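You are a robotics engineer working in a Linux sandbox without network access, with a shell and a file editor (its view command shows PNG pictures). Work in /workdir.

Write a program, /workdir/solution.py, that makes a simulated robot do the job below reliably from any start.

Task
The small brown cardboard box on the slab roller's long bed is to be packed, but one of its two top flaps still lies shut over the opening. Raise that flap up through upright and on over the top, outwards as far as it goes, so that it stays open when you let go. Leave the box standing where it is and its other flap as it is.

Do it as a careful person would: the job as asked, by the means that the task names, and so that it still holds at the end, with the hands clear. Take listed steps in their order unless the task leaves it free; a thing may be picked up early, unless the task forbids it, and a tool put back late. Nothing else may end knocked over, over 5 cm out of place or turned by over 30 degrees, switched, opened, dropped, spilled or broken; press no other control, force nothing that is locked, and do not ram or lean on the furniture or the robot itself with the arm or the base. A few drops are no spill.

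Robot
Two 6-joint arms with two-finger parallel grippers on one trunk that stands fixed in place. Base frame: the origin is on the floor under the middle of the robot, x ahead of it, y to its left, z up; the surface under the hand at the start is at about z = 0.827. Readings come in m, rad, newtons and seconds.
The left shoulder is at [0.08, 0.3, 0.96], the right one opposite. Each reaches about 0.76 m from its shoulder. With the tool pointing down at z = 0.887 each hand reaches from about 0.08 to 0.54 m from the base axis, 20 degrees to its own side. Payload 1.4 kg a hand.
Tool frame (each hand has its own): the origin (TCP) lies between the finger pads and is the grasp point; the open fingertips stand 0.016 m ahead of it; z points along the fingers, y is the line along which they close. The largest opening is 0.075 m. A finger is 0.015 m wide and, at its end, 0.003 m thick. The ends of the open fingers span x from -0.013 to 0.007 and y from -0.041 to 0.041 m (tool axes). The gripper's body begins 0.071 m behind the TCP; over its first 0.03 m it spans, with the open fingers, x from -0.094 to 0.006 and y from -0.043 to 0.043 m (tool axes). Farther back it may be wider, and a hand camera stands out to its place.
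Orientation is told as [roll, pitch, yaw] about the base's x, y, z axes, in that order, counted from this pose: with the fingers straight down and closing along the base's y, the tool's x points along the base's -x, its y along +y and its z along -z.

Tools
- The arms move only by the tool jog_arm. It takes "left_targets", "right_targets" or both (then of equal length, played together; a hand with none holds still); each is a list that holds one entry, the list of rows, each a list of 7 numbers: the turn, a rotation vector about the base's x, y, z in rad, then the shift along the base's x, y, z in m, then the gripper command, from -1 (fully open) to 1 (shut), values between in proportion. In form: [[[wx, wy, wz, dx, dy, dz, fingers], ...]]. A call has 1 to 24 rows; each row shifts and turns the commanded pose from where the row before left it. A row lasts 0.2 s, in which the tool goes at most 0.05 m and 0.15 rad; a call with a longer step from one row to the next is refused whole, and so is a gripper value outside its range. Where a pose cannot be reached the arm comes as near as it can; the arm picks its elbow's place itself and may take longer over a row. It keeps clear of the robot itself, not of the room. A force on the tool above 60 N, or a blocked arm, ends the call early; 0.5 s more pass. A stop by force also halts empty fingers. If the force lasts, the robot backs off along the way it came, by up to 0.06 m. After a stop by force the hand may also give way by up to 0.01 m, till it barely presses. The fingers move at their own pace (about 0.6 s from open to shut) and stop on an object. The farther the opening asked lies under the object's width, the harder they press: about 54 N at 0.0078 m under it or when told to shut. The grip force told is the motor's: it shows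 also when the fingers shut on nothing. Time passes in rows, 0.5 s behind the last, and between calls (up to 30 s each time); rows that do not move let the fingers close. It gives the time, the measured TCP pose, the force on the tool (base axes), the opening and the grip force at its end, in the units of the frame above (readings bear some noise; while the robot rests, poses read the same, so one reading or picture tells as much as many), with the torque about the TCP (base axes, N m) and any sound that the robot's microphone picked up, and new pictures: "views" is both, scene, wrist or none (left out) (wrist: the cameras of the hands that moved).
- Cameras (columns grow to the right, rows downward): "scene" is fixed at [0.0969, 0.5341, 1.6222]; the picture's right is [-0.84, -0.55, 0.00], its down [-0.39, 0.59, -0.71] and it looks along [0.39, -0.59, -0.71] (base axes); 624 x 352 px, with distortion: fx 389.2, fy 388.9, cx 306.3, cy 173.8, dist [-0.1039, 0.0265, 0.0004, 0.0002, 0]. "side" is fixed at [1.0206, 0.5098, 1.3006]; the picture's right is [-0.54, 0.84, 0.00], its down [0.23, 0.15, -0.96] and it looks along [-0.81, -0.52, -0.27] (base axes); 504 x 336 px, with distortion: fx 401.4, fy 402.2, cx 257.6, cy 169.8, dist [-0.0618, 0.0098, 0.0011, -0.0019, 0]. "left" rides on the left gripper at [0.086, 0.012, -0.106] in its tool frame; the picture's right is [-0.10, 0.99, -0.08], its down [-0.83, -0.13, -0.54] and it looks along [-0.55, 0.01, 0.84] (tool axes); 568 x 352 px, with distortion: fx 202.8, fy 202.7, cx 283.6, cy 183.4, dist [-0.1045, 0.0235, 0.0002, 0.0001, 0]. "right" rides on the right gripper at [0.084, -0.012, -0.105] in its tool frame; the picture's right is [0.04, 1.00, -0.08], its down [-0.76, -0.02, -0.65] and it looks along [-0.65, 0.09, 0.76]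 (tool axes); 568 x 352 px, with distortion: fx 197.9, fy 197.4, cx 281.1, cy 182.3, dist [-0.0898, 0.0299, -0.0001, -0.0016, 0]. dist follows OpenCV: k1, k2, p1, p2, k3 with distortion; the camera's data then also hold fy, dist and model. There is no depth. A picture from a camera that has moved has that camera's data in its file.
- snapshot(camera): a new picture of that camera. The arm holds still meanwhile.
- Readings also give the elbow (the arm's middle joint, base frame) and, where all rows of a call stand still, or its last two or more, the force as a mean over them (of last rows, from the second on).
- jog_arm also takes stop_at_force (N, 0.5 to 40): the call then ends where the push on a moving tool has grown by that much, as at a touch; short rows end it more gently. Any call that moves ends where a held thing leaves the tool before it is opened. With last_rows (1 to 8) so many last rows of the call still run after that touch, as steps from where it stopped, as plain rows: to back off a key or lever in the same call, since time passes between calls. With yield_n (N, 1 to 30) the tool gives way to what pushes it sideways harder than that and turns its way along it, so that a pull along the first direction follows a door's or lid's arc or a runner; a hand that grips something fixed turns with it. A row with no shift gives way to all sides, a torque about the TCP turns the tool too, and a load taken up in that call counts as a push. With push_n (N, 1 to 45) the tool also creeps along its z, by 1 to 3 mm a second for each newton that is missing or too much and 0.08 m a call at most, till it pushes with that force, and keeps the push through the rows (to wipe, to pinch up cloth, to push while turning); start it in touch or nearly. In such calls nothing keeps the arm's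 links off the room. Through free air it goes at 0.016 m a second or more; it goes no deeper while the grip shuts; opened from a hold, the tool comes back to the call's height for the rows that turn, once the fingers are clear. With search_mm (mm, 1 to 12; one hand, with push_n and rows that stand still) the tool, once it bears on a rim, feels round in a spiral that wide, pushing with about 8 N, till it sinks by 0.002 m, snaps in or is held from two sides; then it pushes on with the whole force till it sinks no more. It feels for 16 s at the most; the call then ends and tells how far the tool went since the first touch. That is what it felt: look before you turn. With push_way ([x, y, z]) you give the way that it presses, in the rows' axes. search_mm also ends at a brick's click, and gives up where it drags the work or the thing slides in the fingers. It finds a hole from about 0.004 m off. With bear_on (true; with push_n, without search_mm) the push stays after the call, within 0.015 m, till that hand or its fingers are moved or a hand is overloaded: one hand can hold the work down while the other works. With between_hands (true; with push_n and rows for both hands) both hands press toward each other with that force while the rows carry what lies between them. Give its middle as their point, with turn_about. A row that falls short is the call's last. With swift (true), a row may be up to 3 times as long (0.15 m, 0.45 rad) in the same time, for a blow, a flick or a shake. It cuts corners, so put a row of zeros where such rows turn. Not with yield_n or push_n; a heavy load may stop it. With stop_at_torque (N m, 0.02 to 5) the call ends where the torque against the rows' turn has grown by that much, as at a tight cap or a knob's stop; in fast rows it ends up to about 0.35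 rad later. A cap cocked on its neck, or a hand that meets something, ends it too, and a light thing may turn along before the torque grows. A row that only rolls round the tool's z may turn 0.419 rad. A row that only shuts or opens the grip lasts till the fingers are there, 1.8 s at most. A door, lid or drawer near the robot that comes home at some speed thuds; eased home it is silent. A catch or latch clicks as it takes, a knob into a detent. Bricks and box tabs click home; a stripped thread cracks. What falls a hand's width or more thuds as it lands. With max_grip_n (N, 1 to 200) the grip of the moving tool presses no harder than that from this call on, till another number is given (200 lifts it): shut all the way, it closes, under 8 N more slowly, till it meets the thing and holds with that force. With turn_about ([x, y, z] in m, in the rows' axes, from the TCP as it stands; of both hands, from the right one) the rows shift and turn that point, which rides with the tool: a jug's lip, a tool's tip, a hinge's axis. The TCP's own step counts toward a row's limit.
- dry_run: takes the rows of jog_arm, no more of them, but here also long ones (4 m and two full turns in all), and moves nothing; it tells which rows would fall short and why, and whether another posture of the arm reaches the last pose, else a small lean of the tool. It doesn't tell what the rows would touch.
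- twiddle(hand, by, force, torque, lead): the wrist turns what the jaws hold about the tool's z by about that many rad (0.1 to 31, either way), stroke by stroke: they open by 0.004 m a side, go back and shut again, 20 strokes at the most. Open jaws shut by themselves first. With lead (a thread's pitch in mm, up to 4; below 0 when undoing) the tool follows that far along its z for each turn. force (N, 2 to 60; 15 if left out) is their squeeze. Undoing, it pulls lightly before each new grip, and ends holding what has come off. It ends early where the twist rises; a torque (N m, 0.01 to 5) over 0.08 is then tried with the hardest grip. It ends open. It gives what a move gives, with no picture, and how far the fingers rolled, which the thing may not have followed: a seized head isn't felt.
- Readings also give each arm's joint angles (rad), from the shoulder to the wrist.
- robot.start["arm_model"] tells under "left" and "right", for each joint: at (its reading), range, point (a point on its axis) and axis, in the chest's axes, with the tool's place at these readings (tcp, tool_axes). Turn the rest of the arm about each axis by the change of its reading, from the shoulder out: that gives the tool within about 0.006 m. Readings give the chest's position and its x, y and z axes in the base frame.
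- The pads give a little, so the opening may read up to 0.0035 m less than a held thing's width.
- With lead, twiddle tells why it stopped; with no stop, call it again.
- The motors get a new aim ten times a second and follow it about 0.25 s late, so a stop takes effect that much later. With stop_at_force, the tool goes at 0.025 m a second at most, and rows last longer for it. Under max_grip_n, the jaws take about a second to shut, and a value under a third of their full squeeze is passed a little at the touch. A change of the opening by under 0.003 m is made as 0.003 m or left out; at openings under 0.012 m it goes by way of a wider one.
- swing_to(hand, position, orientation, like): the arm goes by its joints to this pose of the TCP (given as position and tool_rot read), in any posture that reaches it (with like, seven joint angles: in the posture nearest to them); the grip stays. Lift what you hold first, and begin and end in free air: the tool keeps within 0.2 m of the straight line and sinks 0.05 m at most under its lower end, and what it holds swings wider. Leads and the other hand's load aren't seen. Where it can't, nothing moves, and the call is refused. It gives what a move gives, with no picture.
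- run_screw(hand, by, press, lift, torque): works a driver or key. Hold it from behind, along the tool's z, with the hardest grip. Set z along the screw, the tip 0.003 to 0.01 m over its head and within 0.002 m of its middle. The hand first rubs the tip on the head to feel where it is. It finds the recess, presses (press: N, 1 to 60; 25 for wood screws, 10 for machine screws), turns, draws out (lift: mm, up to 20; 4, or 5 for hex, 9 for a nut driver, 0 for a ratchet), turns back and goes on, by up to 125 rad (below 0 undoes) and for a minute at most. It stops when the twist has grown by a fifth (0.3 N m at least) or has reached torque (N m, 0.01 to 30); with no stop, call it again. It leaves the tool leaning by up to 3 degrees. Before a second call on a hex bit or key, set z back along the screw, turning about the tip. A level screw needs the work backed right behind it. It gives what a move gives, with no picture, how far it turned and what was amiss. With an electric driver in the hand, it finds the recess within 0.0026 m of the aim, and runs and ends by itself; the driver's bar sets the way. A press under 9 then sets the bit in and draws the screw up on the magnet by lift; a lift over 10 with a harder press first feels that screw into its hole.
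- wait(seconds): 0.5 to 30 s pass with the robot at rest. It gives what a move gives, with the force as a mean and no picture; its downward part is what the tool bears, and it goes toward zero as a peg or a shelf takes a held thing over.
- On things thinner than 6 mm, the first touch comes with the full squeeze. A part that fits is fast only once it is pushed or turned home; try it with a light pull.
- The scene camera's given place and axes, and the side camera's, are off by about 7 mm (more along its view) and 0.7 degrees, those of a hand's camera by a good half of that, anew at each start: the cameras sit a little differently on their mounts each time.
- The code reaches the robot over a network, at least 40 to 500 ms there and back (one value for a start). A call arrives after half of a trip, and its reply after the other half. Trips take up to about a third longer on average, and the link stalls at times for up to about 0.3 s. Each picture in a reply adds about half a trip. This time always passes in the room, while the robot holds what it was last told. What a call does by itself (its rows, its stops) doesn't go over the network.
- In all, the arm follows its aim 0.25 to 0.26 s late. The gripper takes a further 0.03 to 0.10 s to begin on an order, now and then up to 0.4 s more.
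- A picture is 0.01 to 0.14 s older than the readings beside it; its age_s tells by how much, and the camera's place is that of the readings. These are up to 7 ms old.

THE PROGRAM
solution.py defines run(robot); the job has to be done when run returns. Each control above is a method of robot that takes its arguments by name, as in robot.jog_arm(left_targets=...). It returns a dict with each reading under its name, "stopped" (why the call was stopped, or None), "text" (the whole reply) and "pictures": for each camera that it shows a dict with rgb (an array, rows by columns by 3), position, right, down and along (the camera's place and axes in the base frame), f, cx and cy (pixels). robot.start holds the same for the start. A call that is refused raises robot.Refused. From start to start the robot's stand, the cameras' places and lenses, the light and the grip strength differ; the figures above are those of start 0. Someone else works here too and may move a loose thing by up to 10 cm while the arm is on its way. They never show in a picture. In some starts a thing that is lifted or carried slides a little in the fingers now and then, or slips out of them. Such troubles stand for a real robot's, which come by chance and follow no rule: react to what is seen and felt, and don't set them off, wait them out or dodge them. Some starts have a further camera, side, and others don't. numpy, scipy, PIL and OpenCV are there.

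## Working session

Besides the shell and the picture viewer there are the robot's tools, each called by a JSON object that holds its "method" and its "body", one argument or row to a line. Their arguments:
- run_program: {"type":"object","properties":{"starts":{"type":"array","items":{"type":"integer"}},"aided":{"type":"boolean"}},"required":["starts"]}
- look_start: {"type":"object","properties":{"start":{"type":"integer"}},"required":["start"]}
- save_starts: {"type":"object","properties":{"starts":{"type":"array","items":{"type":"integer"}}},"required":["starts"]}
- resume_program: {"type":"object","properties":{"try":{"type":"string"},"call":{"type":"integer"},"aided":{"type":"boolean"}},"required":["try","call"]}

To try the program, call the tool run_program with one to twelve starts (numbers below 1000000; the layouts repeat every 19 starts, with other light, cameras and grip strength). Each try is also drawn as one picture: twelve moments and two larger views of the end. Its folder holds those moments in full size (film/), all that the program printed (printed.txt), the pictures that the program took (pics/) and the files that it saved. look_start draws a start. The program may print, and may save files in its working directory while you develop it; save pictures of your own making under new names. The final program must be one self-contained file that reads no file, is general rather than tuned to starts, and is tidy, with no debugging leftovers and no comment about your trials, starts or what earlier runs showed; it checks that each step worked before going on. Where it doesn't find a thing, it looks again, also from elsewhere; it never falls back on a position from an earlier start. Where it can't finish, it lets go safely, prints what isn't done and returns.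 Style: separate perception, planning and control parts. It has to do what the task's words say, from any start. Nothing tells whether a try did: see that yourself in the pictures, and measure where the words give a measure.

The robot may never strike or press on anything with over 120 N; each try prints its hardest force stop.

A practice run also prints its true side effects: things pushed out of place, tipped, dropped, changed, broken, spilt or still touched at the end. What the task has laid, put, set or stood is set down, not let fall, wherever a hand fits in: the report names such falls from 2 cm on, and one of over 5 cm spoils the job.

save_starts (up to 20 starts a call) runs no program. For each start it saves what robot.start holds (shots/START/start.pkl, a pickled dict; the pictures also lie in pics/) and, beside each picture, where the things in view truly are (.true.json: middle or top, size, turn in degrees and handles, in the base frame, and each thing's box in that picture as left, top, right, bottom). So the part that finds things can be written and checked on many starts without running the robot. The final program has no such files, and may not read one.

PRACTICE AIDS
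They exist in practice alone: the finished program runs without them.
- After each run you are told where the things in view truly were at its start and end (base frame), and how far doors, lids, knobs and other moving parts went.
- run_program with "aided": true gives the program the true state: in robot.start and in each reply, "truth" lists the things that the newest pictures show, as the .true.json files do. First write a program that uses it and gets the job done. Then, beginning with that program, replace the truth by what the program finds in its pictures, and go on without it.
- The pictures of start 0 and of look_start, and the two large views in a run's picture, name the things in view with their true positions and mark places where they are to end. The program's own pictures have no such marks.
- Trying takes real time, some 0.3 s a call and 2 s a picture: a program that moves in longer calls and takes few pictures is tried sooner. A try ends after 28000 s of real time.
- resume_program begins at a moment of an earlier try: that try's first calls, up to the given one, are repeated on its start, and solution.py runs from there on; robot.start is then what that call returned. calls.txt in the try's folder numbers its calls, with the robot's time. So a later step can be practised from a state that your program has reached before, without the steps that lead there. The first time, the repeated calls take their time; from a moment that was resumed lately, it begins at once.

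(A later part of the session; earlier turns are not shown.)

```bash
cd /workdir && cat src/c_perc.py
```

```text
# ---------------------------------------------------------------------------------------------
# Perception
# ---------------------------------------------------------------------------------------------

FLAP, OTHER_FLAP, WALLS = 0, 1, 2
DELTA = 1e-5
CHANCE = 0.2            # edge strength that clutter gives a wrong model
LEAST_SUPPORT = 0.3     # edge strength from which a picture counts as showing the box
MOVE_PENALTY = 10.0     # a new place has to explain the pictures this much better than the old
SEARCH_X = np.arange(0.42, 0.73, 0.05)
SEARCH_Y = np.arange(-0.25, 0.26, 0.05)
SEARCH_YAW = np.radians([-14, 0, 14, 166, 180, 194])
FLAP_ANGLES = np.radians(np.arange(-91.0, 170.0, 1.5))


def sample_edges(spacing=0.009):
    """Points on the box's edges. With each: the edge's direction and the normals of its two
    faces, the part that it belongs to, and whether it borders a cut face of the card."""
    ring = np.array([[1, 1, 0], [-1, 1, 0], [-1, -1, 0], [1, -1, 0]]) / 2
    up = np.array([0, 0, 1.0])
    outer, inner = ring * [WIDTH, LENGTH, 0], ring * [WIDTH - 2 * CARD, LENGTH - 2 * CARD, 0]
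    loops = [(outer, 1, up, WALLS, True), (inner, -1, up, WALLS, True),
             (outer - HEIGHT * up, 1, -up, WALLS, False)]
    for part, depth in ((FLAP, FLAP_DEPTH), (OTHER_FLAP, OTHER_DEPTH)):
        loops += [(ring * [FLAP_WIDTH, depth, 0] + face * CARD / 2, 1, face, part, True)
                  for face in (up, -up)]
    edges = [(loop[i - 1], loop[i], outward * unit(loop[i - 1] + loop[i]) * [1, 1, 0], *rest)
             for loop, outward, *rest in loops for i in range(4)]
    edges += [(corner, corner - HEIGHT * up, up, up, WALLS, False) for corner in (*outer, *inner)]
    samples = []
    for start, end, side, face, part, cut in edges:
        count = round(np.linalg.norm(end - start) / spacing)
        samples += [(start + (end - start) * (i + 0.5) / count, [unit(end - start), side, face],
                     part, cut) for i in range(count)]
    return tuple(np.array(column) for column in zip(*samples))


EDGE_POINTS, EDGE_FRAMES, EDGE_PARTS, EDGE_CUT = sample_edges()


def box_edges(box):
    """The edge samples and their frames in the box's frame, with the flaps as they stand."""
    points, frames = EDGE_POINTS.copy(), EDGE_FRAMES.copy()
    for part, (middle, axes, _) in zip((FLAP, OTHER_FLAP), box.panels()):
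        mine = EDGE_PARTS == part
        points[mine], frames[mine] = middle + points[mine] @ axes, frames[mine] @ axes
    return points, frames


def hidden_by_box(box, points, eye):
    """Which points lie behind one of the box's panels, seen from the eye (box frame)."""
    hidden = np.zeros(len(points), bool)
    for middle, axes, half in box.panels():
        start, way = (points - middle) @ axes.T, (eye - points) @ axes.T + 1e-12
        low, high = (-half + 0.0002 - start) / way, (half - 0.0002 - start) / way
        enter, leave = np.minimum(low, high).max(1), np.maximum(low, high).min(1)
        hidden |= (enter < leave) & (leave > 0) & (enter < 1)
    return hidden


def arm_balls(reading, hand):
    """Balls (x, y, z, radius) that cover an arm and its gripper."""
    tcp, axes = tool_pose(reading, hand)
    shoulder = [0.08, 0.3 if hand == "left" else -0.3, 0.96]
    joints = [[*shoulder, 0.04], [*reading[hand + "_elbow"], 0.06],
              [*(tcp + axes @ [-0.044, 0, -0.24]), 0.055],
              [*(tcp + axes @ [-0.044, 0, -0.075]), 0.055],
              [*tcp, 0.012 + reading[hand + "_gripper_width"] / 2]]
    return np.vstack([np.linspace(a, b, 6) for a, b in zip(joints, joints[1:])])


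def colour_features(rgb):
    """Brightness and two colour channels, each in units of its own grain."""
    rgb = rgb.astype(np.float32)
    sharp = np.log(cv2.GaussianBlur(rgb.mean(2), (0, 0), 0.7) + 20)
    soft = np.log(cv2.GaussianBlur(rgb, (0, 0), 1.1) + 20)
    channels = [sharp, soft[..., 0] - soft[..., 1], soft[..., 1] - soft[..., 2]]
    grain = [np.median(np.abs(np.gradient(c))) + 0.001 for c in channels]
    return np.dstack([c / g for c, g in zip(channels, grain)]).astype(np.float32)


EDGE_BINS = 12
MAP_STEP = 2


def edge_strength(across, along):
    """0 to 1, from the colour's slope across a line and along it."""
    return across ** 2 / (across ** 2 + 12 * along ** 2 + 3 * across + 9)


def edge_maps(features):
    """For each direction, a coarse map of how much edges that run so stand out nearby."""
    by_row, by_column = np.gradient(cv2.GaussianBlur(features, (0, 0), 0.8), axis=(0, 1))
    slopes = [np.linalg.norm(np.cos(a) * by_column + np.sin(a) * by_row, axis=2)
              for a in np.arange(EDGE_BINS) * np.pi / EDGE_BINS]
    disc = cv2.getStructuringElement(cv2.MORPH_ELLIPSE, (7, 7))
    maps = []
    for i, across in enumerate(slopes):
        strength = edge_strength(1.5 * across, 1.5 * slopes[i - EDGE_BINS // 2])
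        near = cv2.dilate(cv2.GaussianBlur(strength.astype(np.float32), (0, 0), 0.8), disc)
        maps.append(cv2.GaussianBlur(near, (0, 0), 1.5)[::MAP_STEP, ::MAP_STEP])
    maps = np.array(maps)
    clutter = np.array([cv2.GaussianBlur(m, (0, 0), 6) for m in maps])
    return maps - 0.5 * clutter - 0.5 * maps.mean(0)


class View:
    """A picture and its camera. An `error` is how the camera truly sits against its data: a turn
    about the pivot (the TCP for a hand's camera) and a shift, both in base axes."""

    def __init__(self, name, picture, reading):
        self.name, self.picture, self.reading = name, picture, reading
        self.height, self.width = picture["rgb"].shape[:2]
        self.place = np.array(picture["position"], float)
        self.axes = Rotation.from_matrix(
            np.array([picture["right"], picture["down"], picture["along"]]).T).as_matrix()
        self.features = colour_features(picture["rgb"])
        self.balls = np.vstack([arm_balls(reading, hand) for hand in HANDS if hand != name])
        self.free = np.zeros((self.height, self.width), np.uint8)
        self.free[3:-3, 3:-3] = 1
        if name in HANDS:
            self.pivot, tool_axes = tool_pose(reading, name)
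            self.mask_gripper(tool_axes, reading[name + "_gripper_width"])
        else:
            self.pivot = self.place
        self.maps = edge_maps(self.features) * self.free[::MAP_STEP, ::MAP_STEP]

    def mask_gripper(self, tool_axes, opening):
        solids = [np.array(list(itertools.product((-0.094, 0.006), (-0.045, 0.045),
                                                  (-0.06, -0.11))))]
        for side in (1, -1):
            sections = [finger_section(z, opening, side) for z in FINGER_PROFILE[:, 0]]
            solids += [np.vstack(pair) for pair in zip(sections, sections[1:])]
        for solid in solids:
            pixels = self.project(self.pivot + solid @ tool_axes.T, np.zeros(6))
            hull = cv2.convexHull(pixels.round().astype(np.int32))
            cv2.fillConvexPoly(self.free, hull, 0)
            cv2.polylines(self.free, [hull], True, 0, 14)

    def camera(self, error):
        rotation = turn(error[:3])
        return self.pivot + error[3:] + rotation @ (self.place - self.pivot), rotation @ self.axes

    def project(self, points, error):
        place, axes = self.camera(error)
        local = (points - place) @ axes
        depth = np.maximum(local[:, 2], 0.01)
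        x, y = local[:, 0] / depth, local[:, 1] / depth
        lens = self.picture
        k1, k2, p1, p2, k3 = lens.get("dist", np.zeros(5))
        r2 = np.minimum(x * x + y * y, 4.0)
        radial = 1 + r2 * (k1 + r2 * (k2 + r2 * k3))
        column = x * radial + 2 * p1 * x * y + p2 * (r2 + 2 * x * x)
        row = y * radial + p1 * (r2 + 2 * y * y) + 2 * p2 * x * y
        return np.column_stack([lens["cx"] + lens["f"] * column,
                                lens["cy"] + lens.get("fy", lens["f"]) * row])

    def in_picture(self, pixels):
        columns = np.clip(pixels[:, 0], 0, self.width - 1).astype(int)
        rows = np.clip(pixels[:, 1], 0, self.height - 1).astype(int)
        return self.free[rows, columns] > 0

    def outline(self, box, error, clip=True):
        """The edge samples in sight: their numbers, pixels, normals and weights."""
        local, frames = box_edges(box)
        ways = frames[:, 0]
        eye = self.camera(error)[0]
        facing = np.einsum("nij,nj->ni", frames[:, 1:], box.from_base(eye) - local) > 0
        index = np.flatnonzero(~EDGE_CUT | (facing[:, 0] != facing[:, 1]))
        index = index[~hidden_by_box(box, local[index], box.from_base(eye))]
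        points = box.to_base(local[index])
        rays, balls = points - eye, self.balls[:, :3] - eye
        reach = np.clip(unit(rays) @ balls.T, 0, np.linalg.norm(rays, axis=1)[:, None])
        gap2 = (balls ** 2).sum(1) - 2 * reach * (unit(rays) @ balls.T) + reach ** 2
        pixels = self.project(points, error)
        along = self.project(box.to_base(local[index] + 0.001 * ways[index]), error) - pixels
        keep = (gap2 > self.balls[:, 3] ** 2).all(1)
        if clip:
            keep &= self.in_picture(pixels)
        normals = unit(along)[:, ::-1] * [1, -1]
        weights = np.minimum(np.linalg.norm(along, axis=1) / 0.5, 1.0)
        return index[keep], pixels[keep], normals[keep], weights[keep]

    def edge_profiles(self, pixels, normals, reach):
        """Strength (0 to 1) of edges that run like the model's, at steps along the normals."""
        offsets = np.arange(-reach - 1, reach + 2)
        sideways = normals[:, ::-1] * [1, -1]
        grid = (pixels[:, None, None] + normals[:, None, None] * offsets[:, None, None]
                + sideways[:, None, None] * np.arange(-3, 3.1, 1.5)[:, None])
        grid = grid.reshape(len(pixels), -1, 2).astype(np.float32)
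        patch = cv2.remap(self.features, grid, None, cv2.INTER_LINEAR,
                          borderMode=cv2.BORDER_REPLICATE).reshape(len(pixels), -1, 5, 3)
        line = patch.mean(2)
        across = np.linalg.norm(line[:, 2:] - line[:, :-2], axis=2) / 2
        along = np.linalg.norm(patch[:, 1:-1, 3:].sum(2) - patch[:, 1:-1, :2].sum(2), axis=2) / 9
        return across ** 2 / (across ** 2 + 12 * along ** 2 + 3 * across + 9)

    def nearest_edges(self, pixels, normals, tolerance):
        """For each sample the offset to the likeliest edge in the picture, and its strength."""
        reach = int(2 * tolerance) + 1
        profile = self.edge_profiles(pixels, normals, reach + 1)
        before, here, after = profile[:, :-2], profile[:, 1:-1], profile[:, 2:]
        bend = np.minimum(before - 2 * here + after, -1e-6)
        offsets = np.arange(-reach, reach + 1) + np.clip((before - after) / (2 * bend), -1, 1)
        merit = here * ((here >= before) & (here > after))
        merit = merit * np.exp(-0.5 * (offsets / tolerance) ** 2)
        best = np.arange(len(pixels)), merit.argmax(1)
        return offsets[best], merit[best]

    def best_shift(self, box, error, expected, spread):
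        """Slide the box's outline over the picture as far as a camera error of that covariance
        can move it. Gives the best place's score and the likeliest error that leads there."""
        _, pixels, normals, weights = (part[::2] for part in self.outline(box, error, clip=False))
        middle = box.to_base([[0, 0, -HEIGHT / 4]])
        here = self.project(middle, error)[0]
        slope = np.column_stack([self.project(middle, error + d)[0] - here
                                 for d in DELTA * np.eye(6)]) / DELTA
        scatter = slope @ spread @ slope.T + 4 * np.eye(2)
        reach = np.minimum(3 * np.sqrt(np.diag(scatter)), 90) // 3
        shifts = 3 * np.mgrid[-reach[0]:reach[0] + 1, -reach[1]:reach[1] + 1].reshape(2, -1).T
        surprise = (shifts @ np.linalg.inv(scatter) * shifts).sum(1)
        shifts = shifts[surprise < 10] + self.project(middle, expected)[0] - here
        cells = ((pixels / MAP_STEP).round().astype(np.int32)
                 + (shifts / MAP_STEP).round().astype(np.int32)[:, None])
        bins = np.round(np.arctan2(normals[:, 1], normals[:, 0]) / np.pi * EDGE_BINS).astype(int)
        found = self.maps[bins % EDGE_BINS, np.clip(cells[..., 1], 0, self.maps.shape[1] - 1),
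                          np.clip(cells[..., 0], 0, self.maps.shape[2] - 1)]
        scores = 2 * found @ weights - 0.3 * surprise[surprise < 10]
        shift = shifts[scores.argmax()]
        for _ in range(3):
            miss = here + shift - self.project(middle, error)[0]
            error = error + spread @ slope.T @ np.linalg.solve(scatter, miss)
        return scores.max(), error

    def evidence(self, box, error, part=None):
        """How much edge the picture shows under the model, and how much it could show."""
        index, pixels, normals, weights = self.outline(box, error)
        if part is not None:
            weights = weights * (EDGE_PARTS[index] == part)
        if not weights.any():
            return 0.0, 0.0
        return weights @ self.nearest_edges(pixels, normals, 1.0)[1], weights.sum()


def match_edges(view, box, error, tolerance):
    """Weighted offsets of the picture's edges from the model, and the function that gives the
    change in them for other model points and another camera error."""
    index, pixels, normals, weights = view.outline(box, error)
    if len(index) == 0:
        return np.zeros(0), lambda points, error: np.zeros(0)
    offsets, strength = view.nearest_edges(pixels, normals, tolerance)
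    gain = np.sqrt(weights * strength) / (1.4 + 0.3 * tolerance)

    def moved(points, error):
        return gain * ((view.project(points[index], error) - pixels) * normals).sum(1)

    return gain * offsets, moved


def base_edges(box):
    return box.to_base(box_edges(box)[0])


def merit(view, box, error, part=None):
    """Edge found under the model, less what clutter would give by chance."""
    found, possible = view.evidence(box, error, part)
    return found - CHANCE * possible


def shows(view, box, error):
    found, possible = view.evidence(box, error)
    return possible > 25 and found > LEAST_SUPPORT * possible


def register(view, box, expected, spread, tries=24):
    """The camera error, near the expected one, with which the picture shows this box best."""
    points, stiffness = base_edges(box), np.linalg.inv(spread)

    def settle(error):
        for tolerance in (5, 4, 3, 2.5, 2, 1.5, 1):
            offsets, moved = match_edges(view, box, error, tolerance)
            slope = np.column_stack([moved(points, error + d) for d in DELTA * np.eye(6)]) / DELTA
            error = error + np.linalg.solve(slope.T @ slope + stiffness,
                                            slope.T @ offsets + stiffness @ (expected - error))
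        return error

    draws = np.random.default_rng(0).multivariate_normal(expected, spread, tries - 1)
    coarse = sorted((view.best_shift(box, error, expected, spread) for error in (expected, *draws)),
                    key=lambda found: -found[0])
    starts = [expected] + [error for _, error in coarse[:tries // 4]]
    return max(map(settle, starts), key=lambda error: (
        merit(view, box, error) - 0.5 * (error - expected) @ stiffness @ (error - expected)))


def cross_matrix(vector):
    return np.cross(np.eye(3), vector)


def variances(*sigmas):
    return np.diag(np.hstack(sigmas) ** 2.0)


@dataclass
class Belief:
    """The box, the cameras' mounting errors and the joints' offsets, with their covariance
    (the box's nine numbers first), and how well the last pictures bore them out."""
    box: Box
    calibration: np.ndarray
    covariance: np.ndarray
    merit: float = 0.0
    support: float = 0.0
    witnesses: tuple = ()


class Tracker:
    """Finds and follows the box, and learns the robot's own errors from the same pictures."""

    def __init__(self, arms, cameras):
        self.arms = arms
        blocks = {name: variances([0.008] * 3, [0.004 if name in HANDS else 0.007] * 3)
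                  for name in cameras}
        for hand, arm in arms.items():
            # The joints' offsets turn the tool by degrees, yet shift it little at its home pose.
            shift = arm.jacobian(arm.home)[3:] / 0.006
            free = variances([0.015, 0.06, 0.04, 0.06, 0.04, 0.06])
            blocks[hand, "joints"] = np.linalg.inv(np.linalg.inv(free) + shift.T @ shift)
        self.slots = {key: slice(6 * i, 6 * i + 6) for i, key in enumerate(blocks)}
        growth = 0.07 * np.array([0, 0, HEIGHT, 0, 0, 0, 1, 0, 0])
        unknown = variances([0, 0, 0.012, 0.04, 0.04, 0, 0, 0.05, 0.1]) + np.outer(growth, growth)
        self.belief = Belief(Box(np.array([0, 0, BED_Z + HEIGHT]), np.eye(3)),
                             np.zeros(6 * len(blocks)), block_diag(unknown, *blocks.values()))

    @property
    def box(self):
        return self.belief.box

    def joint_offsets(self, hand):
        return self.belief.calibration[self.slots[hand, "joints"]]

    def look(self, views, flap=None, touched=False):
        """Take in new pictures; `flap` is where the flap should be by now.
        Tells whether they showed the box."""
        before = self.belief
        shift, tilt = (0.004, 0.02) if touched else (0.0005, 0.002)
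        drift = variances([shift, shift, shift / 2], [tilt] * 3, 0, 0.2, 0.02)
        box = before.box if flap is None else replace(before.box, flap=flap)
        prior = Belief(box, before.calibration, before.covariance.copy())
        prior.covariance[:9, :9] += drift
        found = [self.fit(prior, views)] if before.witnesses else []
        if not found or found[0].support < 0.85 * before.support:
            for guess in self.search(prior, views):
                found.append(self.fit(guess, views))
                found[-1].merit -= MOVE_PENALTY
        best = max(found, key=lambda belief: belief.merit)
        if len(best.witnesses) < 2 or best.support < LEAST_SUPPORT:
            return False
        self.belief = best
        return True

    def camera_model(self, view):
        """How the calibration maps to this view's error, and the covariance of the rest."""
        mapping = np.zeros((6, len(self.belief.calibration)))
        lever = cross_matrix(view.place - view.pivot)
        mapping[:, self.slots[view.name]] = np.block([[view.axes, np.zeros((3, 3))],
                                                      [lever @ view.axes, view.axes]])
        play = variances([0.0005] * 3, [0.0005] * 3)
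        if view.name in HANDS:
            arm = self.arms[view.name]
            jacobian = arm.jacobian(arm.joints(view.reading))
            mapping[:, self.slots[view.name, "joints"]] = jacobian
            play = variances([0.002] * 3, [0.0015] * 3) + 0.003 ** 2 * jacobian @ jacobian.T
        return mapping, play

    def expectation(self, belief, view):
        """The view's expected error and its covariance, with the doubt about the box in it."""
        mapping, play = self.camera_model(view)
        by_box = np.zeros((6, 9))
        by_box[3:, :3] = by_box[:3, 3:6] = -np.eye(3)
        by_box[3:, 3:6] = cross_matrix(view.pivot - belief.box.origin)
        by_box[3:, 6] = (belief.box.origin - view.place) / belief.box.scale
        both = np.hstack([by_box, mapping])
        return mapping @ belief.calibration, both @ belief.covariance @ both.T + play

    def search(self, prior, views, count=4):
        """Beliefs for the places on the bed where the pictures look most like the box."""
        covariance = prior.covariance.copy()
        covariance[:6, :6] += variances([0.016, 0.016, 0.003, 0.02, 0.02, 0.09])
        heading = np.arctan2(prior.box.axes[1, 0], prior.box.axes[0, 0])
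        scored = []
        for x, y, yaw in itertools.product(SEARCH_X, SEARCH_Y, SEARCH_YAW):
            box = replace(prior.box, origin=np.array([x, y, prior.box.origin[2]]),
                          axes=turn([0, 0, yaw - heading]) @ prior.box.axes)
            guess = Belief(box, prior.calibration, covariance)
            for view in views:
                expected, spread = self.expectation(guess, view)
                guess.merit += view.best_shift(box, expected, expected, spread)[0]
            scored.append(guess)
        covariance[:2, :2] += variances([0.02, 0.02])
        return sorted(scored, key=lambda guess: -guess.merit)[:count]

    def fit(self, prior, views):
        """Lock each view on to the box by itself, then adjust everything together."""
        belief = prior
        for widening in (1.5, 6.0):
            errors = {}
            for view in views:
                expected, spread = self.expectation(belief, view)
                errors[view] = register(view, belief.box, expected, widening * spread)
            box = max((replace(belief.box, flap=angle) for angle in FLAP_ANGLES),
                      key=lambda box: sum(merit(view, box, errors[view]) for view in views))
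            agreed = {view: error for view, error in errors.items() if shows(view, box, error)}
            belief, adjusted = self.adjust(replace(prior, box=replace(prior.box, flap=box.flap)),
                                           box, agreed)
        for view in views:
            errors[view] = adjusted.get(view, self.expectation(belief, view)[0])
        found, possible = np.sum([view.evidence(belief.box, errors[view]) for view in views], 0)
        belief.merit += found - CHANCE * possible
        belief.support = found / max(possible, 1.0)
        belief.witnesses = tuple(v.name for v in views if shows(v, belief.box, errors[v]))
        return belief

    def adjust(self, prior, box, errors):
        """Least squares over the box, the calibration and each view's error."""
        size = len(prior.covariance)
        slots = {view: size + 6 * i + np.arange(6) for i, view in enumerate(errors)}
        state = np.hstack([prior.box.step_to(box), prior.calibration, *errors.values()])
        mean = np.zeros(len(state))
        mean[9:size] = prior.calibration
        stiffness = np.zeros((len(state), len(state)))
        stiffness[:size, :size] = np.linalg.inv(prior.covariance)
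        for view, slot in slots.items():
            mapping, play = self.camera_model(view)
            mean[slot] = mapping @ prior.calibration
            link = np.zeros((6, len(state)))
            link[:, 9:size], link[:, slot] = -mapping, np.eye(6)
            stiffness += link.T @ np.linalg.solve(play, link)

        for tolerance in (2.5, 2, 1.5, 1.5):
            matches = {view: match_edges(view, prior.box.nudged(state), state[slot], tolerance)
                       for view, slot in slots.items()}
            for _ in range(2):
                points = base_edges(prior.box.nudged(state))
                varied = [base_edges(prior.box.nudged(state[:9] + d)) for d in DELTA * np.eye(9)]
                normal, pull = stiffness.copy(), stiffness @ (mean - state)
                for view, (offsets, moved) in matches.items():
                    error, columns = state[slots[view]], np.r_[:9, slots[view]]
                    here = moved(points, error)
                    slope = np.array([moved(p, error) for p in varied]
                                     + [moved(points, error + d) for d in DELTA * np.eye(6)])
                    slope = (slope - here) / DELTA
                    normal[np.ix_(columns, columns)] += slope @ slope.T
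                    pull[columns] += slope @ (offsets - here)
                state = state + np.linalg.solve(normal, pull)
        belief = Belief(prior.box.nudged(state), state[9:size], np.linalg.inv(normal)[:size, :size],
                        merit=-0.5 * (state - mean) @ stiffness @ (state - mean))
        return belief, {view: state[slot] for view, slot in slots.items()}
```

```bash
cd /workdir && for f in dev/common.py dev/lib.py dev/geo.py dev/e2.py dev/e3.py dev/t6.py; do echo "#### $f"; cat $f; done
```

```text
#### dev/common.py
import sys,os,glob,pickle,json,time
import numpy as np
np.set_printoptions(precision=4,suppress=True,linewidth=200)
_src=''.join(open(f).read() for f in sorted(glob.glob('/workdir/src/*.py')))
open('/tmp/cur_%d.py'%os.getpid(),'w').write(_src)
exec(compile(_src,'/tmp/cur_%d.py'%os.getpid(),'exec'))
def true_box(T):
    T={t['name']:t for t in T}
    try: b,l,r=T['small cardboard box'],T['cardboard box left flap'],T['cardboard box right flap']
    except KeyError: return None
    lp,rp=np.array(l['pivot']),np.array(r['pivot']);s=sum(b['size'])/(0.182+0.1475+0.1966)
    v=unit(rp-lp);u=unit(np.array(l['axis'],float));w=unit((lp+rp)/2-b['centre'])
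    A=Rotation.align_vectors([u,v,w],np.eye(3),[1,1,0.3])[0].as_matrix()
    o=((lp+rp)-2*A[:,2]*0.002*s+np.array(b['centre'])+A[:,2]*0.0983*s)/3
    return Box(o,A,s,np.radians(r['now']),np.radians(l['now']))
def draw(view,box,error=None,sc=1.5,txt='',crop=None):
    error=view.error if error is None else error
    im=(255*(view.picture['rgb'][:,:,::-1]/255.)**0.65).astype(np.uint8)
    px=view.outline(box,error)[1]
    if crop and len(px):
        c=(px.max(0)+px.min(0))/2;h=(px.max(0)-px.min(0)).max()*0.62;sc=crop/2/h
        M=np.array([[sc,0,crop/2-sc*c[0]],[0,sc,crop/2-sc*c[1]]]);size=(crop,crop)
    elif crop: sc=crop/view.width;M=np.array([[sc,0,0],[0,sc,0.]]);size=(crop,crop)
    else: M=np.array([[sc,0,0],[0,sc,0.]]);size=(int(view.width*sc),int(view.height*sc))
    im=cv2.warpAffine(im,M,size,flags=cv2.INTER_CUBIC)
    for p in px@M[:,:2].T+M[:,2]: cv2.circle(im,tuple((p*16).round().astype(int)),16,(0,255,0),-1,cv2.LINE_AA,4)
    cv2.putText(im,txt,(5,15),0,0.45,(0,255,255),1)
    return im
def tile(ims,cols,out='/workdir/m.png'):
    H=max(i.shape[0] for i in ims);W=max(i.shape[1] for i in ims)
    ims=[cv2.copyMakeBorder(i,0,H-i.shape[0],0,W-i.shape[1],0) for i in ims]
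    while len(ims)%cols: ims.append(ims[0]*0)
    cv2.imwrite(out,np.vstack([np.hstack(ims[i:i+cols]) for i in range(0,len(ims),cols)]))
def brute(view,box,n=150,seed=0):
    rng=np.random.default_rng(seed);res=[]
    for i in range(n):
        e=view.expected+rng.normal(size=6)*view.spread*(i>0)
        e=settle_camera(view,box,e,view.spread*3,(6,5,4,3,2,2,1.5,1))
        a,b=view.evidence(box,e);res.append((a-0.25*b,a,b,e))
    res.sort(key=lambda r:-r[0]);view.error=settle_camera(view,box,res[0][3],view.spread*5,(1.5,1,1,1));return res[0][1:3]
#### dev/lib.py
import numpy as np, pickle
from scipy.spatial.transform import Rotation as Rot
DOWN=np.diag([-1.,1,-1])
def ori(yaw,tilt,roll):
    return Rot.from_euler('ZY',[yaw,-tilt],degrees=True).as_matrix()@DOWN@Rot.from_euler('z',roll,degrees=True).as_matrix()
np.set_printoptions(precision=4,suppress=True,linewidth=200)
LOG=[]
class Bot:
    def __init__(s,robot):
        s.r=robot; s.resync=False; s.last=robot.start; s.grip={'left':-1,'right':-1}
        s.cmd={h:s.pose(h) for h in s.grip}
        LOG.append(('start',robot.start))
    def pose(s,h):
        return np.array(s.last[h+'_position']),Rot.from_euler('xyz',s.last[h+'_tool_rot']).as_matrix()@DOWN
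    def rows(s,h,way,step=0.04,rstep=0.13):
        p,R=s.pose(h) if s.resync else s.cmd[h]; rows=[]
        for p2,R2 in way:
            p2=np.array(p2,float)
            w=Rot.from_matrix(R2@R.T).as_rotvec(); d=p2-p
            n=max(1,int(np.ceil(max(np.linalg.norm(d)/step,np.linalg.norm(w)/rstep))))
            rows+=[[*(w/n),*(d/n),s.grip[h]]]*n
            p,R=p2,R2
        s.cmd[h]=(p,R)
        return [[float(x) for x in r] for r in rows]
    def go(s,tag,step=0.04,views=None,kw={},**ways):
        rows={h:s.rows(h,w,step) for h,w in ways.items()}
        n=max(len(r) for r in rows.values())
        for h in rows: rows[h]+=[[0,0,0,0,0,0,s.grip[h]]]*(n-len(rows[h]))
        for i in range(0,n,24):
            a={h+'_targets':[r[i:i+24]] for h,r in rows.items()}
            if views and i+24>=n: a['views']=views
            s.last=s.r.jog_arm(**a,**kw)
            for k in s.last:
                if 'reach' in k: print(k,s.last[k])
            if s.last['stopped']: print('STOP',s.last['stopped'])
        LOG.append((tag,s.last))
        for h in ways:
            p,R=s.pose(h)
            print(tag,h,'t',s.last['clock'],'p',p,'err',p-s.cmd[h][0],'rot',np.degrees(Rot.from_matrix(R@s.cmd[h][1].T).as_rotvec()).round(1),'F',s.last[h+'_contact_force'])
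        s.truth()
        return s.last
    def snap(s,cam,tag=''):
        r=s.r.snapshot(camera=cam); LOG.append((tag,r)); return r
    def truth(s,r=None):
        r=r or s.last
        if r.get('truth'):
            T=r['truth']; T=T['things'] if isinstance(T,dict) else T
            T={t['name']:t for t in T}
            if r['pictures']: print('     TRUE',[t['now'] if 'now' in t else (t['centre'],t.get('yaw'),t.get('tilt')) for n,t in sorted(T.items()) if 'cardboard' in n])
            return T
def save():
    pickle.dump(LOG,open('log.pkl','wb'))
#### dev/geo.py
import numpy as np,pickle,itertools
from kin import *
def hand_points(open_=0.0):
    P=[]
    # z, xmin, halfwidth
    prof=np.array([[0.016,-0.010,0.003],[-0.004,-0.02,0.006],[-0.024,-0.033,0.014],[-0.044,-0.05,0.022],[-0.06,-0.075,0.024],[-0.064,-0.094,0.024]])
    for z in np.arange(0.016,-0.065,-0.005):
        x0,hw=[np.interp(-z,-prof[:,0],prof[:,i]) for i in(1,2)]
        for x in np.linspace(x0,0.007,max(3,int((0.007-x0)/0.008))):
            for sg in(-1,1): P.append((x,sg*(hw+open_),z));
        for x in (x0,0.007):
            for sg in(-1,1): P.append((x,sg*open_,z));P.append((x,sg*(open_+hw/2),z))
    for z in(-0.066,-0.08,-0.1):
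        for x in np.linspace(-0.094,0.006,9):
            for y in(-0.043,0.043):P.append((x,y,z))
        for y in np.linspace(-0.043,0.043,9):
            for x in(-0.094,0.006):P.append((x,y,z))
    for z in np.arange(-0.11,-0.22,-0.015):
        for a in np.arange(0,6.28,0.6):P.append((-0.044+0.032*np.cos(a),0.032*np.sin(a),z))
    for x in np.arange(-0.01,0.09,0.01):P.append((x,0,-0.115))
    for d in itertools.product((-1,0,1),repeat=3):
        if any(d):P.append(np.array([0.093,0,-0.115])+np.array(d)/np.linalg.norm(d)*[0.022,0.035,0.022])
    return np.array(P)
def clear(X,s=1.0,flap=True):
    L,W,H,F=0.185*s,0.147*s,0.2*s,0.071*s
    u,v,w=X[...,0],X[...,1],X[...,2]
    du=np.maximum(abs(u)-W/2,0);dv=np.maximum(abs(v+L/2)-L/2,0);dw=np.maximum(w,0)
    d=[np.sqrt((abs(u)-W/2)**2+dv**2+dw**2),np.sqrt((abs(v+L/2)-L/2)**2+du**2+dw**2)]
    if flap:d.append(np.sqrt(du**2+np.maximum(abs(v+F/2)-F/2,0)**2+(w-0.002)**2))
    a=np.array([-0.49,-0.87]);t=np.clip((v+L)*a[0]+w*a[1],0,0.088*s)
    d.append(np.sqrt(du**2+(v+L-t*a[0])**2+(w-t*a[1])**2))
    return np.min(d,0).min(-1)-0.0015
if __name__=='__main__':
    for op in (0,):
      P=hand_points(op);s=0.95;F=0.071*s
      for tilt in (45,55,65,75):
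        for yaw in (30,45,60,75):
            out=[]
            for roll in (-90,-45,0,45,90,120,150):
                R=ori(yaw,tilt,roll);tip=np.array([0,0,0.016])
                X=(P-tip)@R.T
                G=np.array([(u,-F+0.015,w) for u in np.arange(-0.05,0.051,0.01) for w in np.arange(-0.07,-0.014,0.005)])
                c=clear(X[None]+G[:,None],s);i=c.argmax()
                out.append('%4d:%3.0f(%3.0f,%3.0f)'%(roll,c[i]*1e3,G[i,0]*1e3,G[i,2]*1e3))
            print(tilt,yaw,' '.join(out))
#### dev/e2.py
def frame(T):
    f=T['cardboard box right flap'];o=np.array(f['pivot']);v=o-np.array(T['cardboard box left flap']['pivot']);L=np.linalg.norm(v);v/=L
    u=-np.array(f['axis']);u-=v*(u@v);u/=np.linalg.norm(u)
    return o,np.array([u,v,np.cross(u,v)]).T,L/0.185
def run(robot):
    b=Bot(robot)
    T=b.truth();o,B,s=frame(T);F=0.071*s
    up={h:[(b.cmd[h][0]+[-0.02,0,0.09],b.cmd[h][1]),((0.36,b.cmd[h][0][1],1.15),ori(0,45,0))] for h in b.cmd}
    r=b.go('up',**up)
    R=B@ori(50,62,62)
    tip=np.array([0,0.039*-np.sign(R[2,1]),0.016]);print(tip)
    def at(u,v,w): return (o+B@[u,v,w]-R@tip,R)
    r=b.go('look',views='both',left=[((0.44,0.22,1.2),ori(-30,55,-80))],right=[at(0,-F-0.05,0.09)])
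    T=b.truth();o,B,s=frame(T)
    r=b.go('pre',views='both',right=[at(0.01,-F-0.03,0.02)])
    r=b.go('in',step=0.01,views='both',right=[at(0.01,-F-0.02,-0.012),at(0.01,-F+0.018,-0.025)])
    def arc(a,r): a=np.radians(a);return at(0.01,r*np.sin(a),r*np.cos(a))
    for a in (-70,-40,-10,20,45):
        r=b.go('arc%d'%a,step=0.01,views='both',right=[arc(a-15,0.05),arc(a,0.05)])
    r=b.go('away',step=0.01,views='both',right=[at(0,-0.03,0.08)])
    robot.wait(seconds=5)
    b.truth(b.snap('left'))
    save()
#### dev/e3.py
def run(robot):
    import io,contextlib
    b=Bot(robot); b.resync=True; st=robot.start
    with contextlib.redirect_stdout(io.StringIO()) as f:
        b.grip={'left':0.8,'right':0.8}
        b.go('shut',**{h:[b.cmd[h]]*2 for h in HANDS})
        S={'right':((0.32,-0.17,1.22),ori(48,53,50)),'left':((0.33,0.18,1.22),ori(-30,47,0))}
        b.go('back',**{h:[((0.29,b.cmd[h][0][1],0.905),b.cmd[h][1]),((0.28,b.cmd[h][0][1],1.0),b.cmd[h][1])] for h in HANDS})
        r=b.go('survey',views='both',**{h:[((0.28,b.cmd[h][0][1],1.12),ori(0,30,0)),S[h]] for h in HANDS})
        if 'side' in st['pictures']: r['pictures'].update(robot.snapshot(camera='side')['pictures'])
        c=[t for t in r['truth'] if t['name']=='small cardboard box'][0]
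        box=Box(np.array(c['centre'])+[0,0,0.1],turn([0,0,np.radians(c['yaw']-90)]))
        pts=base_edges(box)[::3];pts=pts[pts[:,2]>0.93]
        rng=np.random.default_rng(int(st['pictures']['left']['f']*10))
        arms={h:Arm(st,h) for h in HANDS};V={h:View(h,r['pictures'][h],r) for h in HANDS};P0={h:tool_pose(r,h) for h in HANDS}
        for k,(xr,need) in enumerate((((.3,.42),.9),((.4,.48),.9),((.44,.55),.8),((.5,.6),.6))):
            tg={}
            for h,sg in (('right',1),('left',-1)):
                for i in range(20000):
                    p=np.array([rng.uniform(*xr)+box.origin[0]-0.55,box.origin[1]+0.05-sg*rng.uniform(.09,.25 if k<2 else 0.14),rng.uniform(1.16,1.3)])
                    if k==0: R=ori(sg*rng.uniform(0,60),rng.uniform(30,75),rng.uniform(-60,60))
                    elif h=='right': R=ori(rng.uniform(35,60),rng.uniform(52,75),rng.uniform(52,70))
                    else: R=ori(rng.uniform(-50,-10),rng.uniform(40,70),rng.uniform(-40,40))
                    if V[h].in_picture(V[h].project((pts-p)@R@P0[h][1].T+P0[h][0],np.zeros(6))).mean()>need-i/40000 and arms[h].inverse(p,R,arms[h].home,0.1) is not None: tg[h]=[(p,R)];break
            b.go('look%d'%k,views='wrist',**tg)
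    print('\n'.join(l for l in f.getvalue().split('\n') if 'reach' in l or 'STOP' in l))
    save()
#### dev/t6.py
from common import *
from multiprocessing import Pool
cv2.setNumThreads(1)
def one(f):
    L=pickle.load(open(f,'rb'));st=L[0][1];box=None;txt=f.split('/')[1]
    tr=Tracker({h:Arm(st,h) for h in HANDS},list(st['pictures']))
    for tag,r in L[1:]:
        if not r['pictures']:continue
        box=true_box(r['truth']) or box;t=time.time()
        ok=tr.look([View(c,p,r) for c,p in r['pictures'].items() if c not in sys.argv[1:]]);d=box.step_to(tr.box);b=tr.belief
        if tag in('survey','look3') or not ok or time.time()-t>5: txt+='\n  %s %s %.0fs mm %s deg %s s %.3f flaps %s sup %.2f m %.0f %s'%(tag,ok,time.time()-t,(d[:3]*1e3).round(0),np.degrees(d[3:6]).round(1),d[6],np.degrees(d[7:]).round(1),b.support,b.merit,len(b.witnesses))
    return txt
if __name__=='__main__':
    print('\n'.join(Pool(2).map(one,sorted(glob.glob('runs/006*/log.pkl')))))
```

View /workdir/runs/004_start2/film.png

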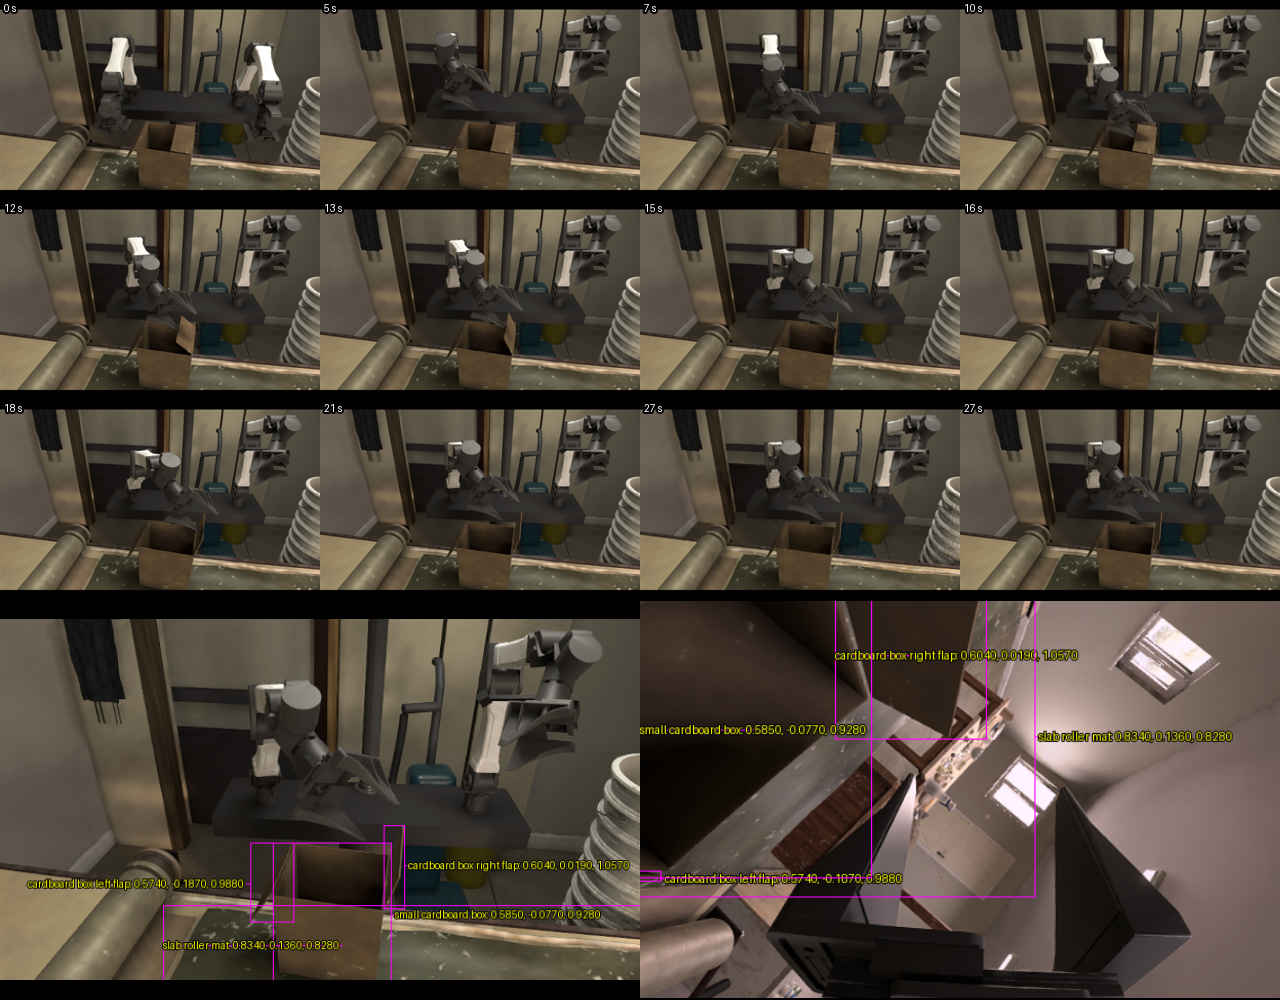

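```bash
cd /workdir && cat runs/004_start2/printed.txt | cut -c1-220; cat dev/kin.py; cat dev/geo2.py; python -c "
import pickle
L=pickle.load(open('runs/006_start0/log.pkl','rb'))
r=L[-1][1]
print(r.keys()); print(r['text'][:1500]); 
for t in r['truth']: print(t)
print(L[0][1]['arm_model']['left'])
"
```

```text
     TRUE [150.5, -88.0, ([0.585, -0.078, 0.928], 83.0, 3)]
up left t 2.7 p [0.3595 0.3001 1.1496] err [-0.0005  0.     -0.0004] rot [ 0.   0.6 -0.2] F [-0.3, -0.5, -0.4]
up right t 2.7 p [ 0.3595 -0.2999  1.1443] err [-0.0005 -0.0002 -0.0057] rot [-0.   0.9  0.1] F [-2.1, -0.9, -4.5]
[ 0.    -0.039  0.016]
look left t 5.3 p [0.437  0.2202 1.2026] err [-0.003   0.0002  0.0026] rot [ 0.5 -0.2 -0.2] F [-1.0, 0.6, -2.1]
look right t 5.3 p [ 0.5797 -0.0964  1.1487] err [-0.0015 -0.0035 -0.0037] rot [-0.4  0.4 -0.3] F [0.4, 0.2, 0.6]
     TRUE [150.5, -88.0, ([0.585, -0.078, 0.928], 83.0, 3)]
     TRUE [150.5, -88.0, ([0.585, -0.078, 0.928], 83.0, 3)]
pre right t 6.8 p [ 0.5926 -0.0752  1.0745] err [ 0.0024 -0.0013 -0.0075] rot [-0.   0.7  0.3] F [3.4, -0.5, 0.9]
     TRUE [150.5, -88.0, ([0.585, -0.078, 0.928], 83.0, 3)]
in right t 9.6 p [ 0.5907 -0.0291  1.0355] err [-0.0034 -0.0031 -0.0015] rot [-0.3  0.5  0.2] F [-5.3, -3.1, -2.7]
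     TRUE [150.5, -87.9, ([0.586, -0.075, 0.93], 83.0, 3)]
arc-70 right t 11.7 p [ 0.5947 -0.0247  1.0786] err [-0.002  -0.0023 -0.0005] rot [ 0.  -0.1  0.3] F [-7.4, -3.2, -3.4]
     TRUE [150.5, -50.5, ([0.586, -0.077, 0.929], 83.0, 3)]
arc-40 right t 13.5 p [ 0.5986 -0.0103  1.1014] err [-0.0011 -0.0025  0.0011] rot [ 0.  -0.3  0.2] F [-8.2, -2.8, -4.6]
     TRUE [150.5, -26.1, ([0.586, -0.077, 0.929], 83.0, 3)]
arc-10 right t 15.3 p [0.6035 0.013  1.1146] err [ 0.0003 -0.0024  0.0034] rot [ 0.1 -0.7  0.1] F [-5.7, -2.7, -1.0]
     TRUE [150.5, -5.2, ([0.586, -0.074, 0.931], 83.0, 3)]
right hand out of reach, approached as far as the arm can row 1 (row 1: the arm is stretched; short by 0.005 m and 0.0 rad)
arc20 right t 16.5 p [0.6029 0.0139 1.1135] err [-0.0035 -0.0271  0.0046] rot [ 0.  -0.6  0.2] F [0.0, -1.4, 0.7]
     TRUE [150.5, -4.8, ([0.586, -0.074, 0.931], 83.0, 3)]
arc45 right t 18.1 p [0.6025 0.0317 1.104 ] err [-0.0057 -0.0275  0.0067] rot [ 0.  -0.6  0. ] F [0.9, -0.4, 1.7]
     TRUE [150.5, 13.3, ([0.586, -0.074, 0.931], 83.0, 4)]
away right t 20.7 p [ 0.5926 -0.0258  1.135 ] err [ 0.0005 -0.0211 -0.0074] rot [ 0.1  0.4 -0.3] F [2.1, 1.3, -0.7]
     TRUE [150.5, 13.5, ([0.585, -0.077, 0.928], 83.0, 3)]
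     TRUE [150.5, 13.5, ([0.585, -0.077, 0.928], 83.0, 3)]
import numpy as np, pickle
from scipy.spatial.transform import Rotation as Rot
class Kin:
    def __init__(s,m,chest):
        use=[i for i,a in enumerate(m['axis']) if np.linalg.norm(a)>0.5]
        s.use=use
        s.at=np.array(m['at'])[use]; s.rng=np.array(m['range'])[use]
        s.pt=np.array(m['point'])[use]+chest; ax=np.array(m['axis'])[use]; s.ax=ax/np.linalg.norm(ax,axis=1)[:,None]
        s.tcp=np.array(m['tcp'])+chest; s.R0=Rot.from_matrix(np.array(m['tool_axes']).T).as_matrix()
    def fk(s,q):
        R=np.eye(3);t=np.zeros(3);P=[];A=[]
        Rs=Rot.from_rotvec(s.ax*(q-s.at)[:,None]).as_matrix()
        for p,a,Ri in zip(s.pt,s.ax,Rs):
            P.append(R@p+t);A.append(R@a)
            t=R@(p-Ri@p)+t;R=R@Ri
        return R@s.tcp+t,R@s.R0,np.array(P),np.array(A)
    def ik(s,p,R,q=None,margin=0.05):
        q=s.at.copy() if q is None else q.copy()
        for i in range(80):
            pp,RR,P,A=s.fk(q)
            e=np.r_[p-pp,0.2*Rot.from_matrix(R@RR.T).as_rotvec()]
            if np.linalg.norm(e)<2e-4:break
            J=np.vstack([np.cross(A,pp-P).T,0.2*A.T])
            dq=J.T@np.linalg.solve(J@J.T+1e-4*np.eye(6),e)
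            dq*=min(1,0.3/np.abs(dq).max())
            q=np.clip(q+dq,s.rng[:,0]+margin,s.rng[:,1]-margin)
        return q,np.linalg.norm(e)
DOWN=np.diag([-1.,1,-1])
def ori(yaw,tilt,roll):
    # tilt from straight down toward heading yaw; roll about tool z
    return Rot.from_euler('ZY',[yaw,-tilt],degrees=True).as_matrix()@DOWN@Rot.from_euler('z',roll,degrees=True).as_matrix()
if __name__=='__main__':
    d=pickle.load(open('shots/0/start.pkl','rb'))
    for hand,pts in [('right',[(0.5,-0.12,1.02),(0.54,0.0,1.01),(0.58,0.05,1.01),(0.62,0.12,1.01),(0.66,0.05,1.01)]),('left',[(0.5,0.0,1.0),(0.54,0.12,1.0),(0.6,0.06,1.0),(0.55,-0.1,1.0),(0.68,0.05,1.0)])]:
        k=Kin(d['arm_model'][hand],np.array(d['chest position']))
        for p in pts:
            print(hand,p)
            for tilt in range(10,100,10):
                print('  tilt',tilt,' '.join(('%4d'%yaw if k.ik(np.array(p),ori(yaw,tilt,0))[1]<1e-3 else '   .') for yaw in (range(-15,106,15) if hand=='right' else range(15,-106,-15))))
from geo import *
from scipy.optimize import minimize
import sys
s=0.95;F=0.071*s
tip=np.array([0,0,0.016])
def best(P,R):
    X=(P-tip)@R.T
    tips=X[P[:,2]>0.015]; t=tips[np.argmin(tips[:,2])]; X=X-t
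    def f(G):
        Y=X[None]+G[:,None]
        c=clear(Y,s)
        oh=np.where(Y[...,2]<-0.003,Y[...,1]+F,-1)[:,P[:,2]>-0.06].max(1)
        return np.minimum(c,oh)
    G=np.array([(u,-F+0.008,w) for u in np.arange(-0.05,0.051,0.01) for w in np.arange(-0.09,-0.009,0.008)])
    c=f(G);g=G[c.argmax()]
    G=g+np.array(list(itertools.product((-0.005,0,0.005),(-0.004,-0.002,0,0.002,0.004,0.007),(-0.004,0,0.004))))
    c=f(G);return c.max(),G[c.argmax()]
if __name__=='__main__':
  op=float(sys.argv[1]);P=hand_points(op)
  print('open',op)
  for tilt in (35,45,55,65,75,85):
    for yaw in (30,45,60,75):
        out=[]
        for roll in (-120,-90,-60,0,30,45,60,75,90,105,120):
            c,g=best(P,ori(yaw,tilt,roll))
            out.append('%4d:%3.0f'%(roll,c*1e3))
        print(tilt,yaw,' '.join(out))
dict_keys(['stopped', 'text', 'clock', 'left_position', 'left_tool_rot', 'left_contact_force', 'left_moment', 'left_gripper_width', 'left_gripper_force', 'left_joint angles', 'left_elbow', 'right_position', 'right_tool_rot', 'right_contact_force', 'right_moment', 'right_gripper_width', 'right_gripper_force', 'right_joint angles', 'right_elbow', "left joints allow a turn about the tool's z of", "right joints allow a turn about the tool's z of", 'chest position', 'chest axes', 'truth', 'pictures'])
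clock: 16.5
left_position: [0.5779, 0.1164, 1.176]
left_tool_rot: [0.873, -0.797, -1.562]
left_contact_force: [0.5, 0.1, 1.5]
left_moment: [-0.01, 0.12, 0.1]
left_gripper_width: 0.0079
left_gripper_force: 0.2
left_joint angles: [0.344, 0.4, 0.0, 0.949, 0.695, 1.403, -0.728]
left_elbow: [0.175, 0.2589, 1.203]
right_position: [0.4889, -0.0858, 1.1817]
right_tool_rot: [1.037, -0.464, -0.553]
right_contact_force: [-4.8, -2.0, -4.3]
right_moment: [0.06, -0.08, 0.02]
right_gripper_width: 0.0079
right_gripper_force: 0.1
right_joint angles: [0.251, 0.187, 0.0, 1.237, 0.675, 1.122, 0.798]
right_elbow: [0.127, -0.2832, 1.2189]
left joints allow a turn about the tool's z of: [1.222, -2.793]
right joints allow a turn about the tool's z of: [1.222, -2.793]
chest position: [-0.0001, -0.0001, 0.96]
chest axes: [[1.0, 0.0, 0.0], [0.0, 1.0, 0.0], [0.0, 0.0, 1.0]]
{'name': 'cardboard box right flap', 'centre': [0.542, 0.029, 1.037], 'moves': 'turns', 'axis': [-1.0, 0.05, 0.05], 'pivot': [0.543, 0.064, 1.036], 'now': -88.0, 'shut_open': [-88.0, 165.0]}
{'name': 'cardboard box left flap', 'centre': [0.532, -0.143, 0.998], 'moves': 'turns', 'axis': [1.0, -0.05, -0.05], 'pivot': [0.535, -0.121, 1.036], 'now': 150.6, 'shut_open': [-88.0, 165.0]}
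{'name': 'small cardboard box', 'centre': [0.534, -0.029, 0.936], 'size': [0.182, 0.147, 0.197], 'yaw': 87.0, 'tilt': 3, 'foot_top_z': [0.834, 1.038]}
{'name': 'slab roller mat', 'centre': [0.762, 0.204, 0.832], 'corners': [[0.458, 0.719, 0.833], [0.463, -0.308, 0.834], [1.074, -0.311, 0.833], [1.068, 0.717, 0.837]], 'top_z': 0.839, 'own_corners': [[1.074, -0.311, 0.833], [1.068, 0.717, 0.837], [0.458, 0.719, 0.833], [0.463, -0.308, 0.834]], 'lies_open': 1.0}
{'at': [0.00401, 0.46583, 0.0, 1.6263, 1.0451, 1.57848, -0.00593], 'range': [[-2.58309, 3.01942], [-1.53589, 2.05949], [0.0, 0.0], [0.03491, 3.05433], [-1.53589, 1.53589], [0.03491, 3.10669], [-2.05949, 2.05949]], 'point': [[0.06, 0.3, -0.0409], [0.08, 0.2999, 0.0], [0.08, 0.2999, 0.0], [0.1986, 0.2994, 0.2359], [0.4409, 0.2984, 0.1659], [0.4807, 0.2983, 0.092], [0.4414, 0.2987, 0.0566]], 'axis': [[0.0, 0.0, -1.0], [0.004, 1.0, 0.0], [0.0, 0.0, 0.0], [0.004, 1.0, 0.0], [0.004, 1.0, 0.0], [1.0, -0.004, 0.0042], [-0.0043, -0.0077, 1.0]], 'slides': [False, False, False, False, False, False, False], 'tcp': [0.398, 0.3002, -0.0746], 'tool_axes': [[-0.9999, 0.01, -0.0042], [0.01, 0.9999, 0.0077], [0.0043, 0.0077, -1.0]]}
```

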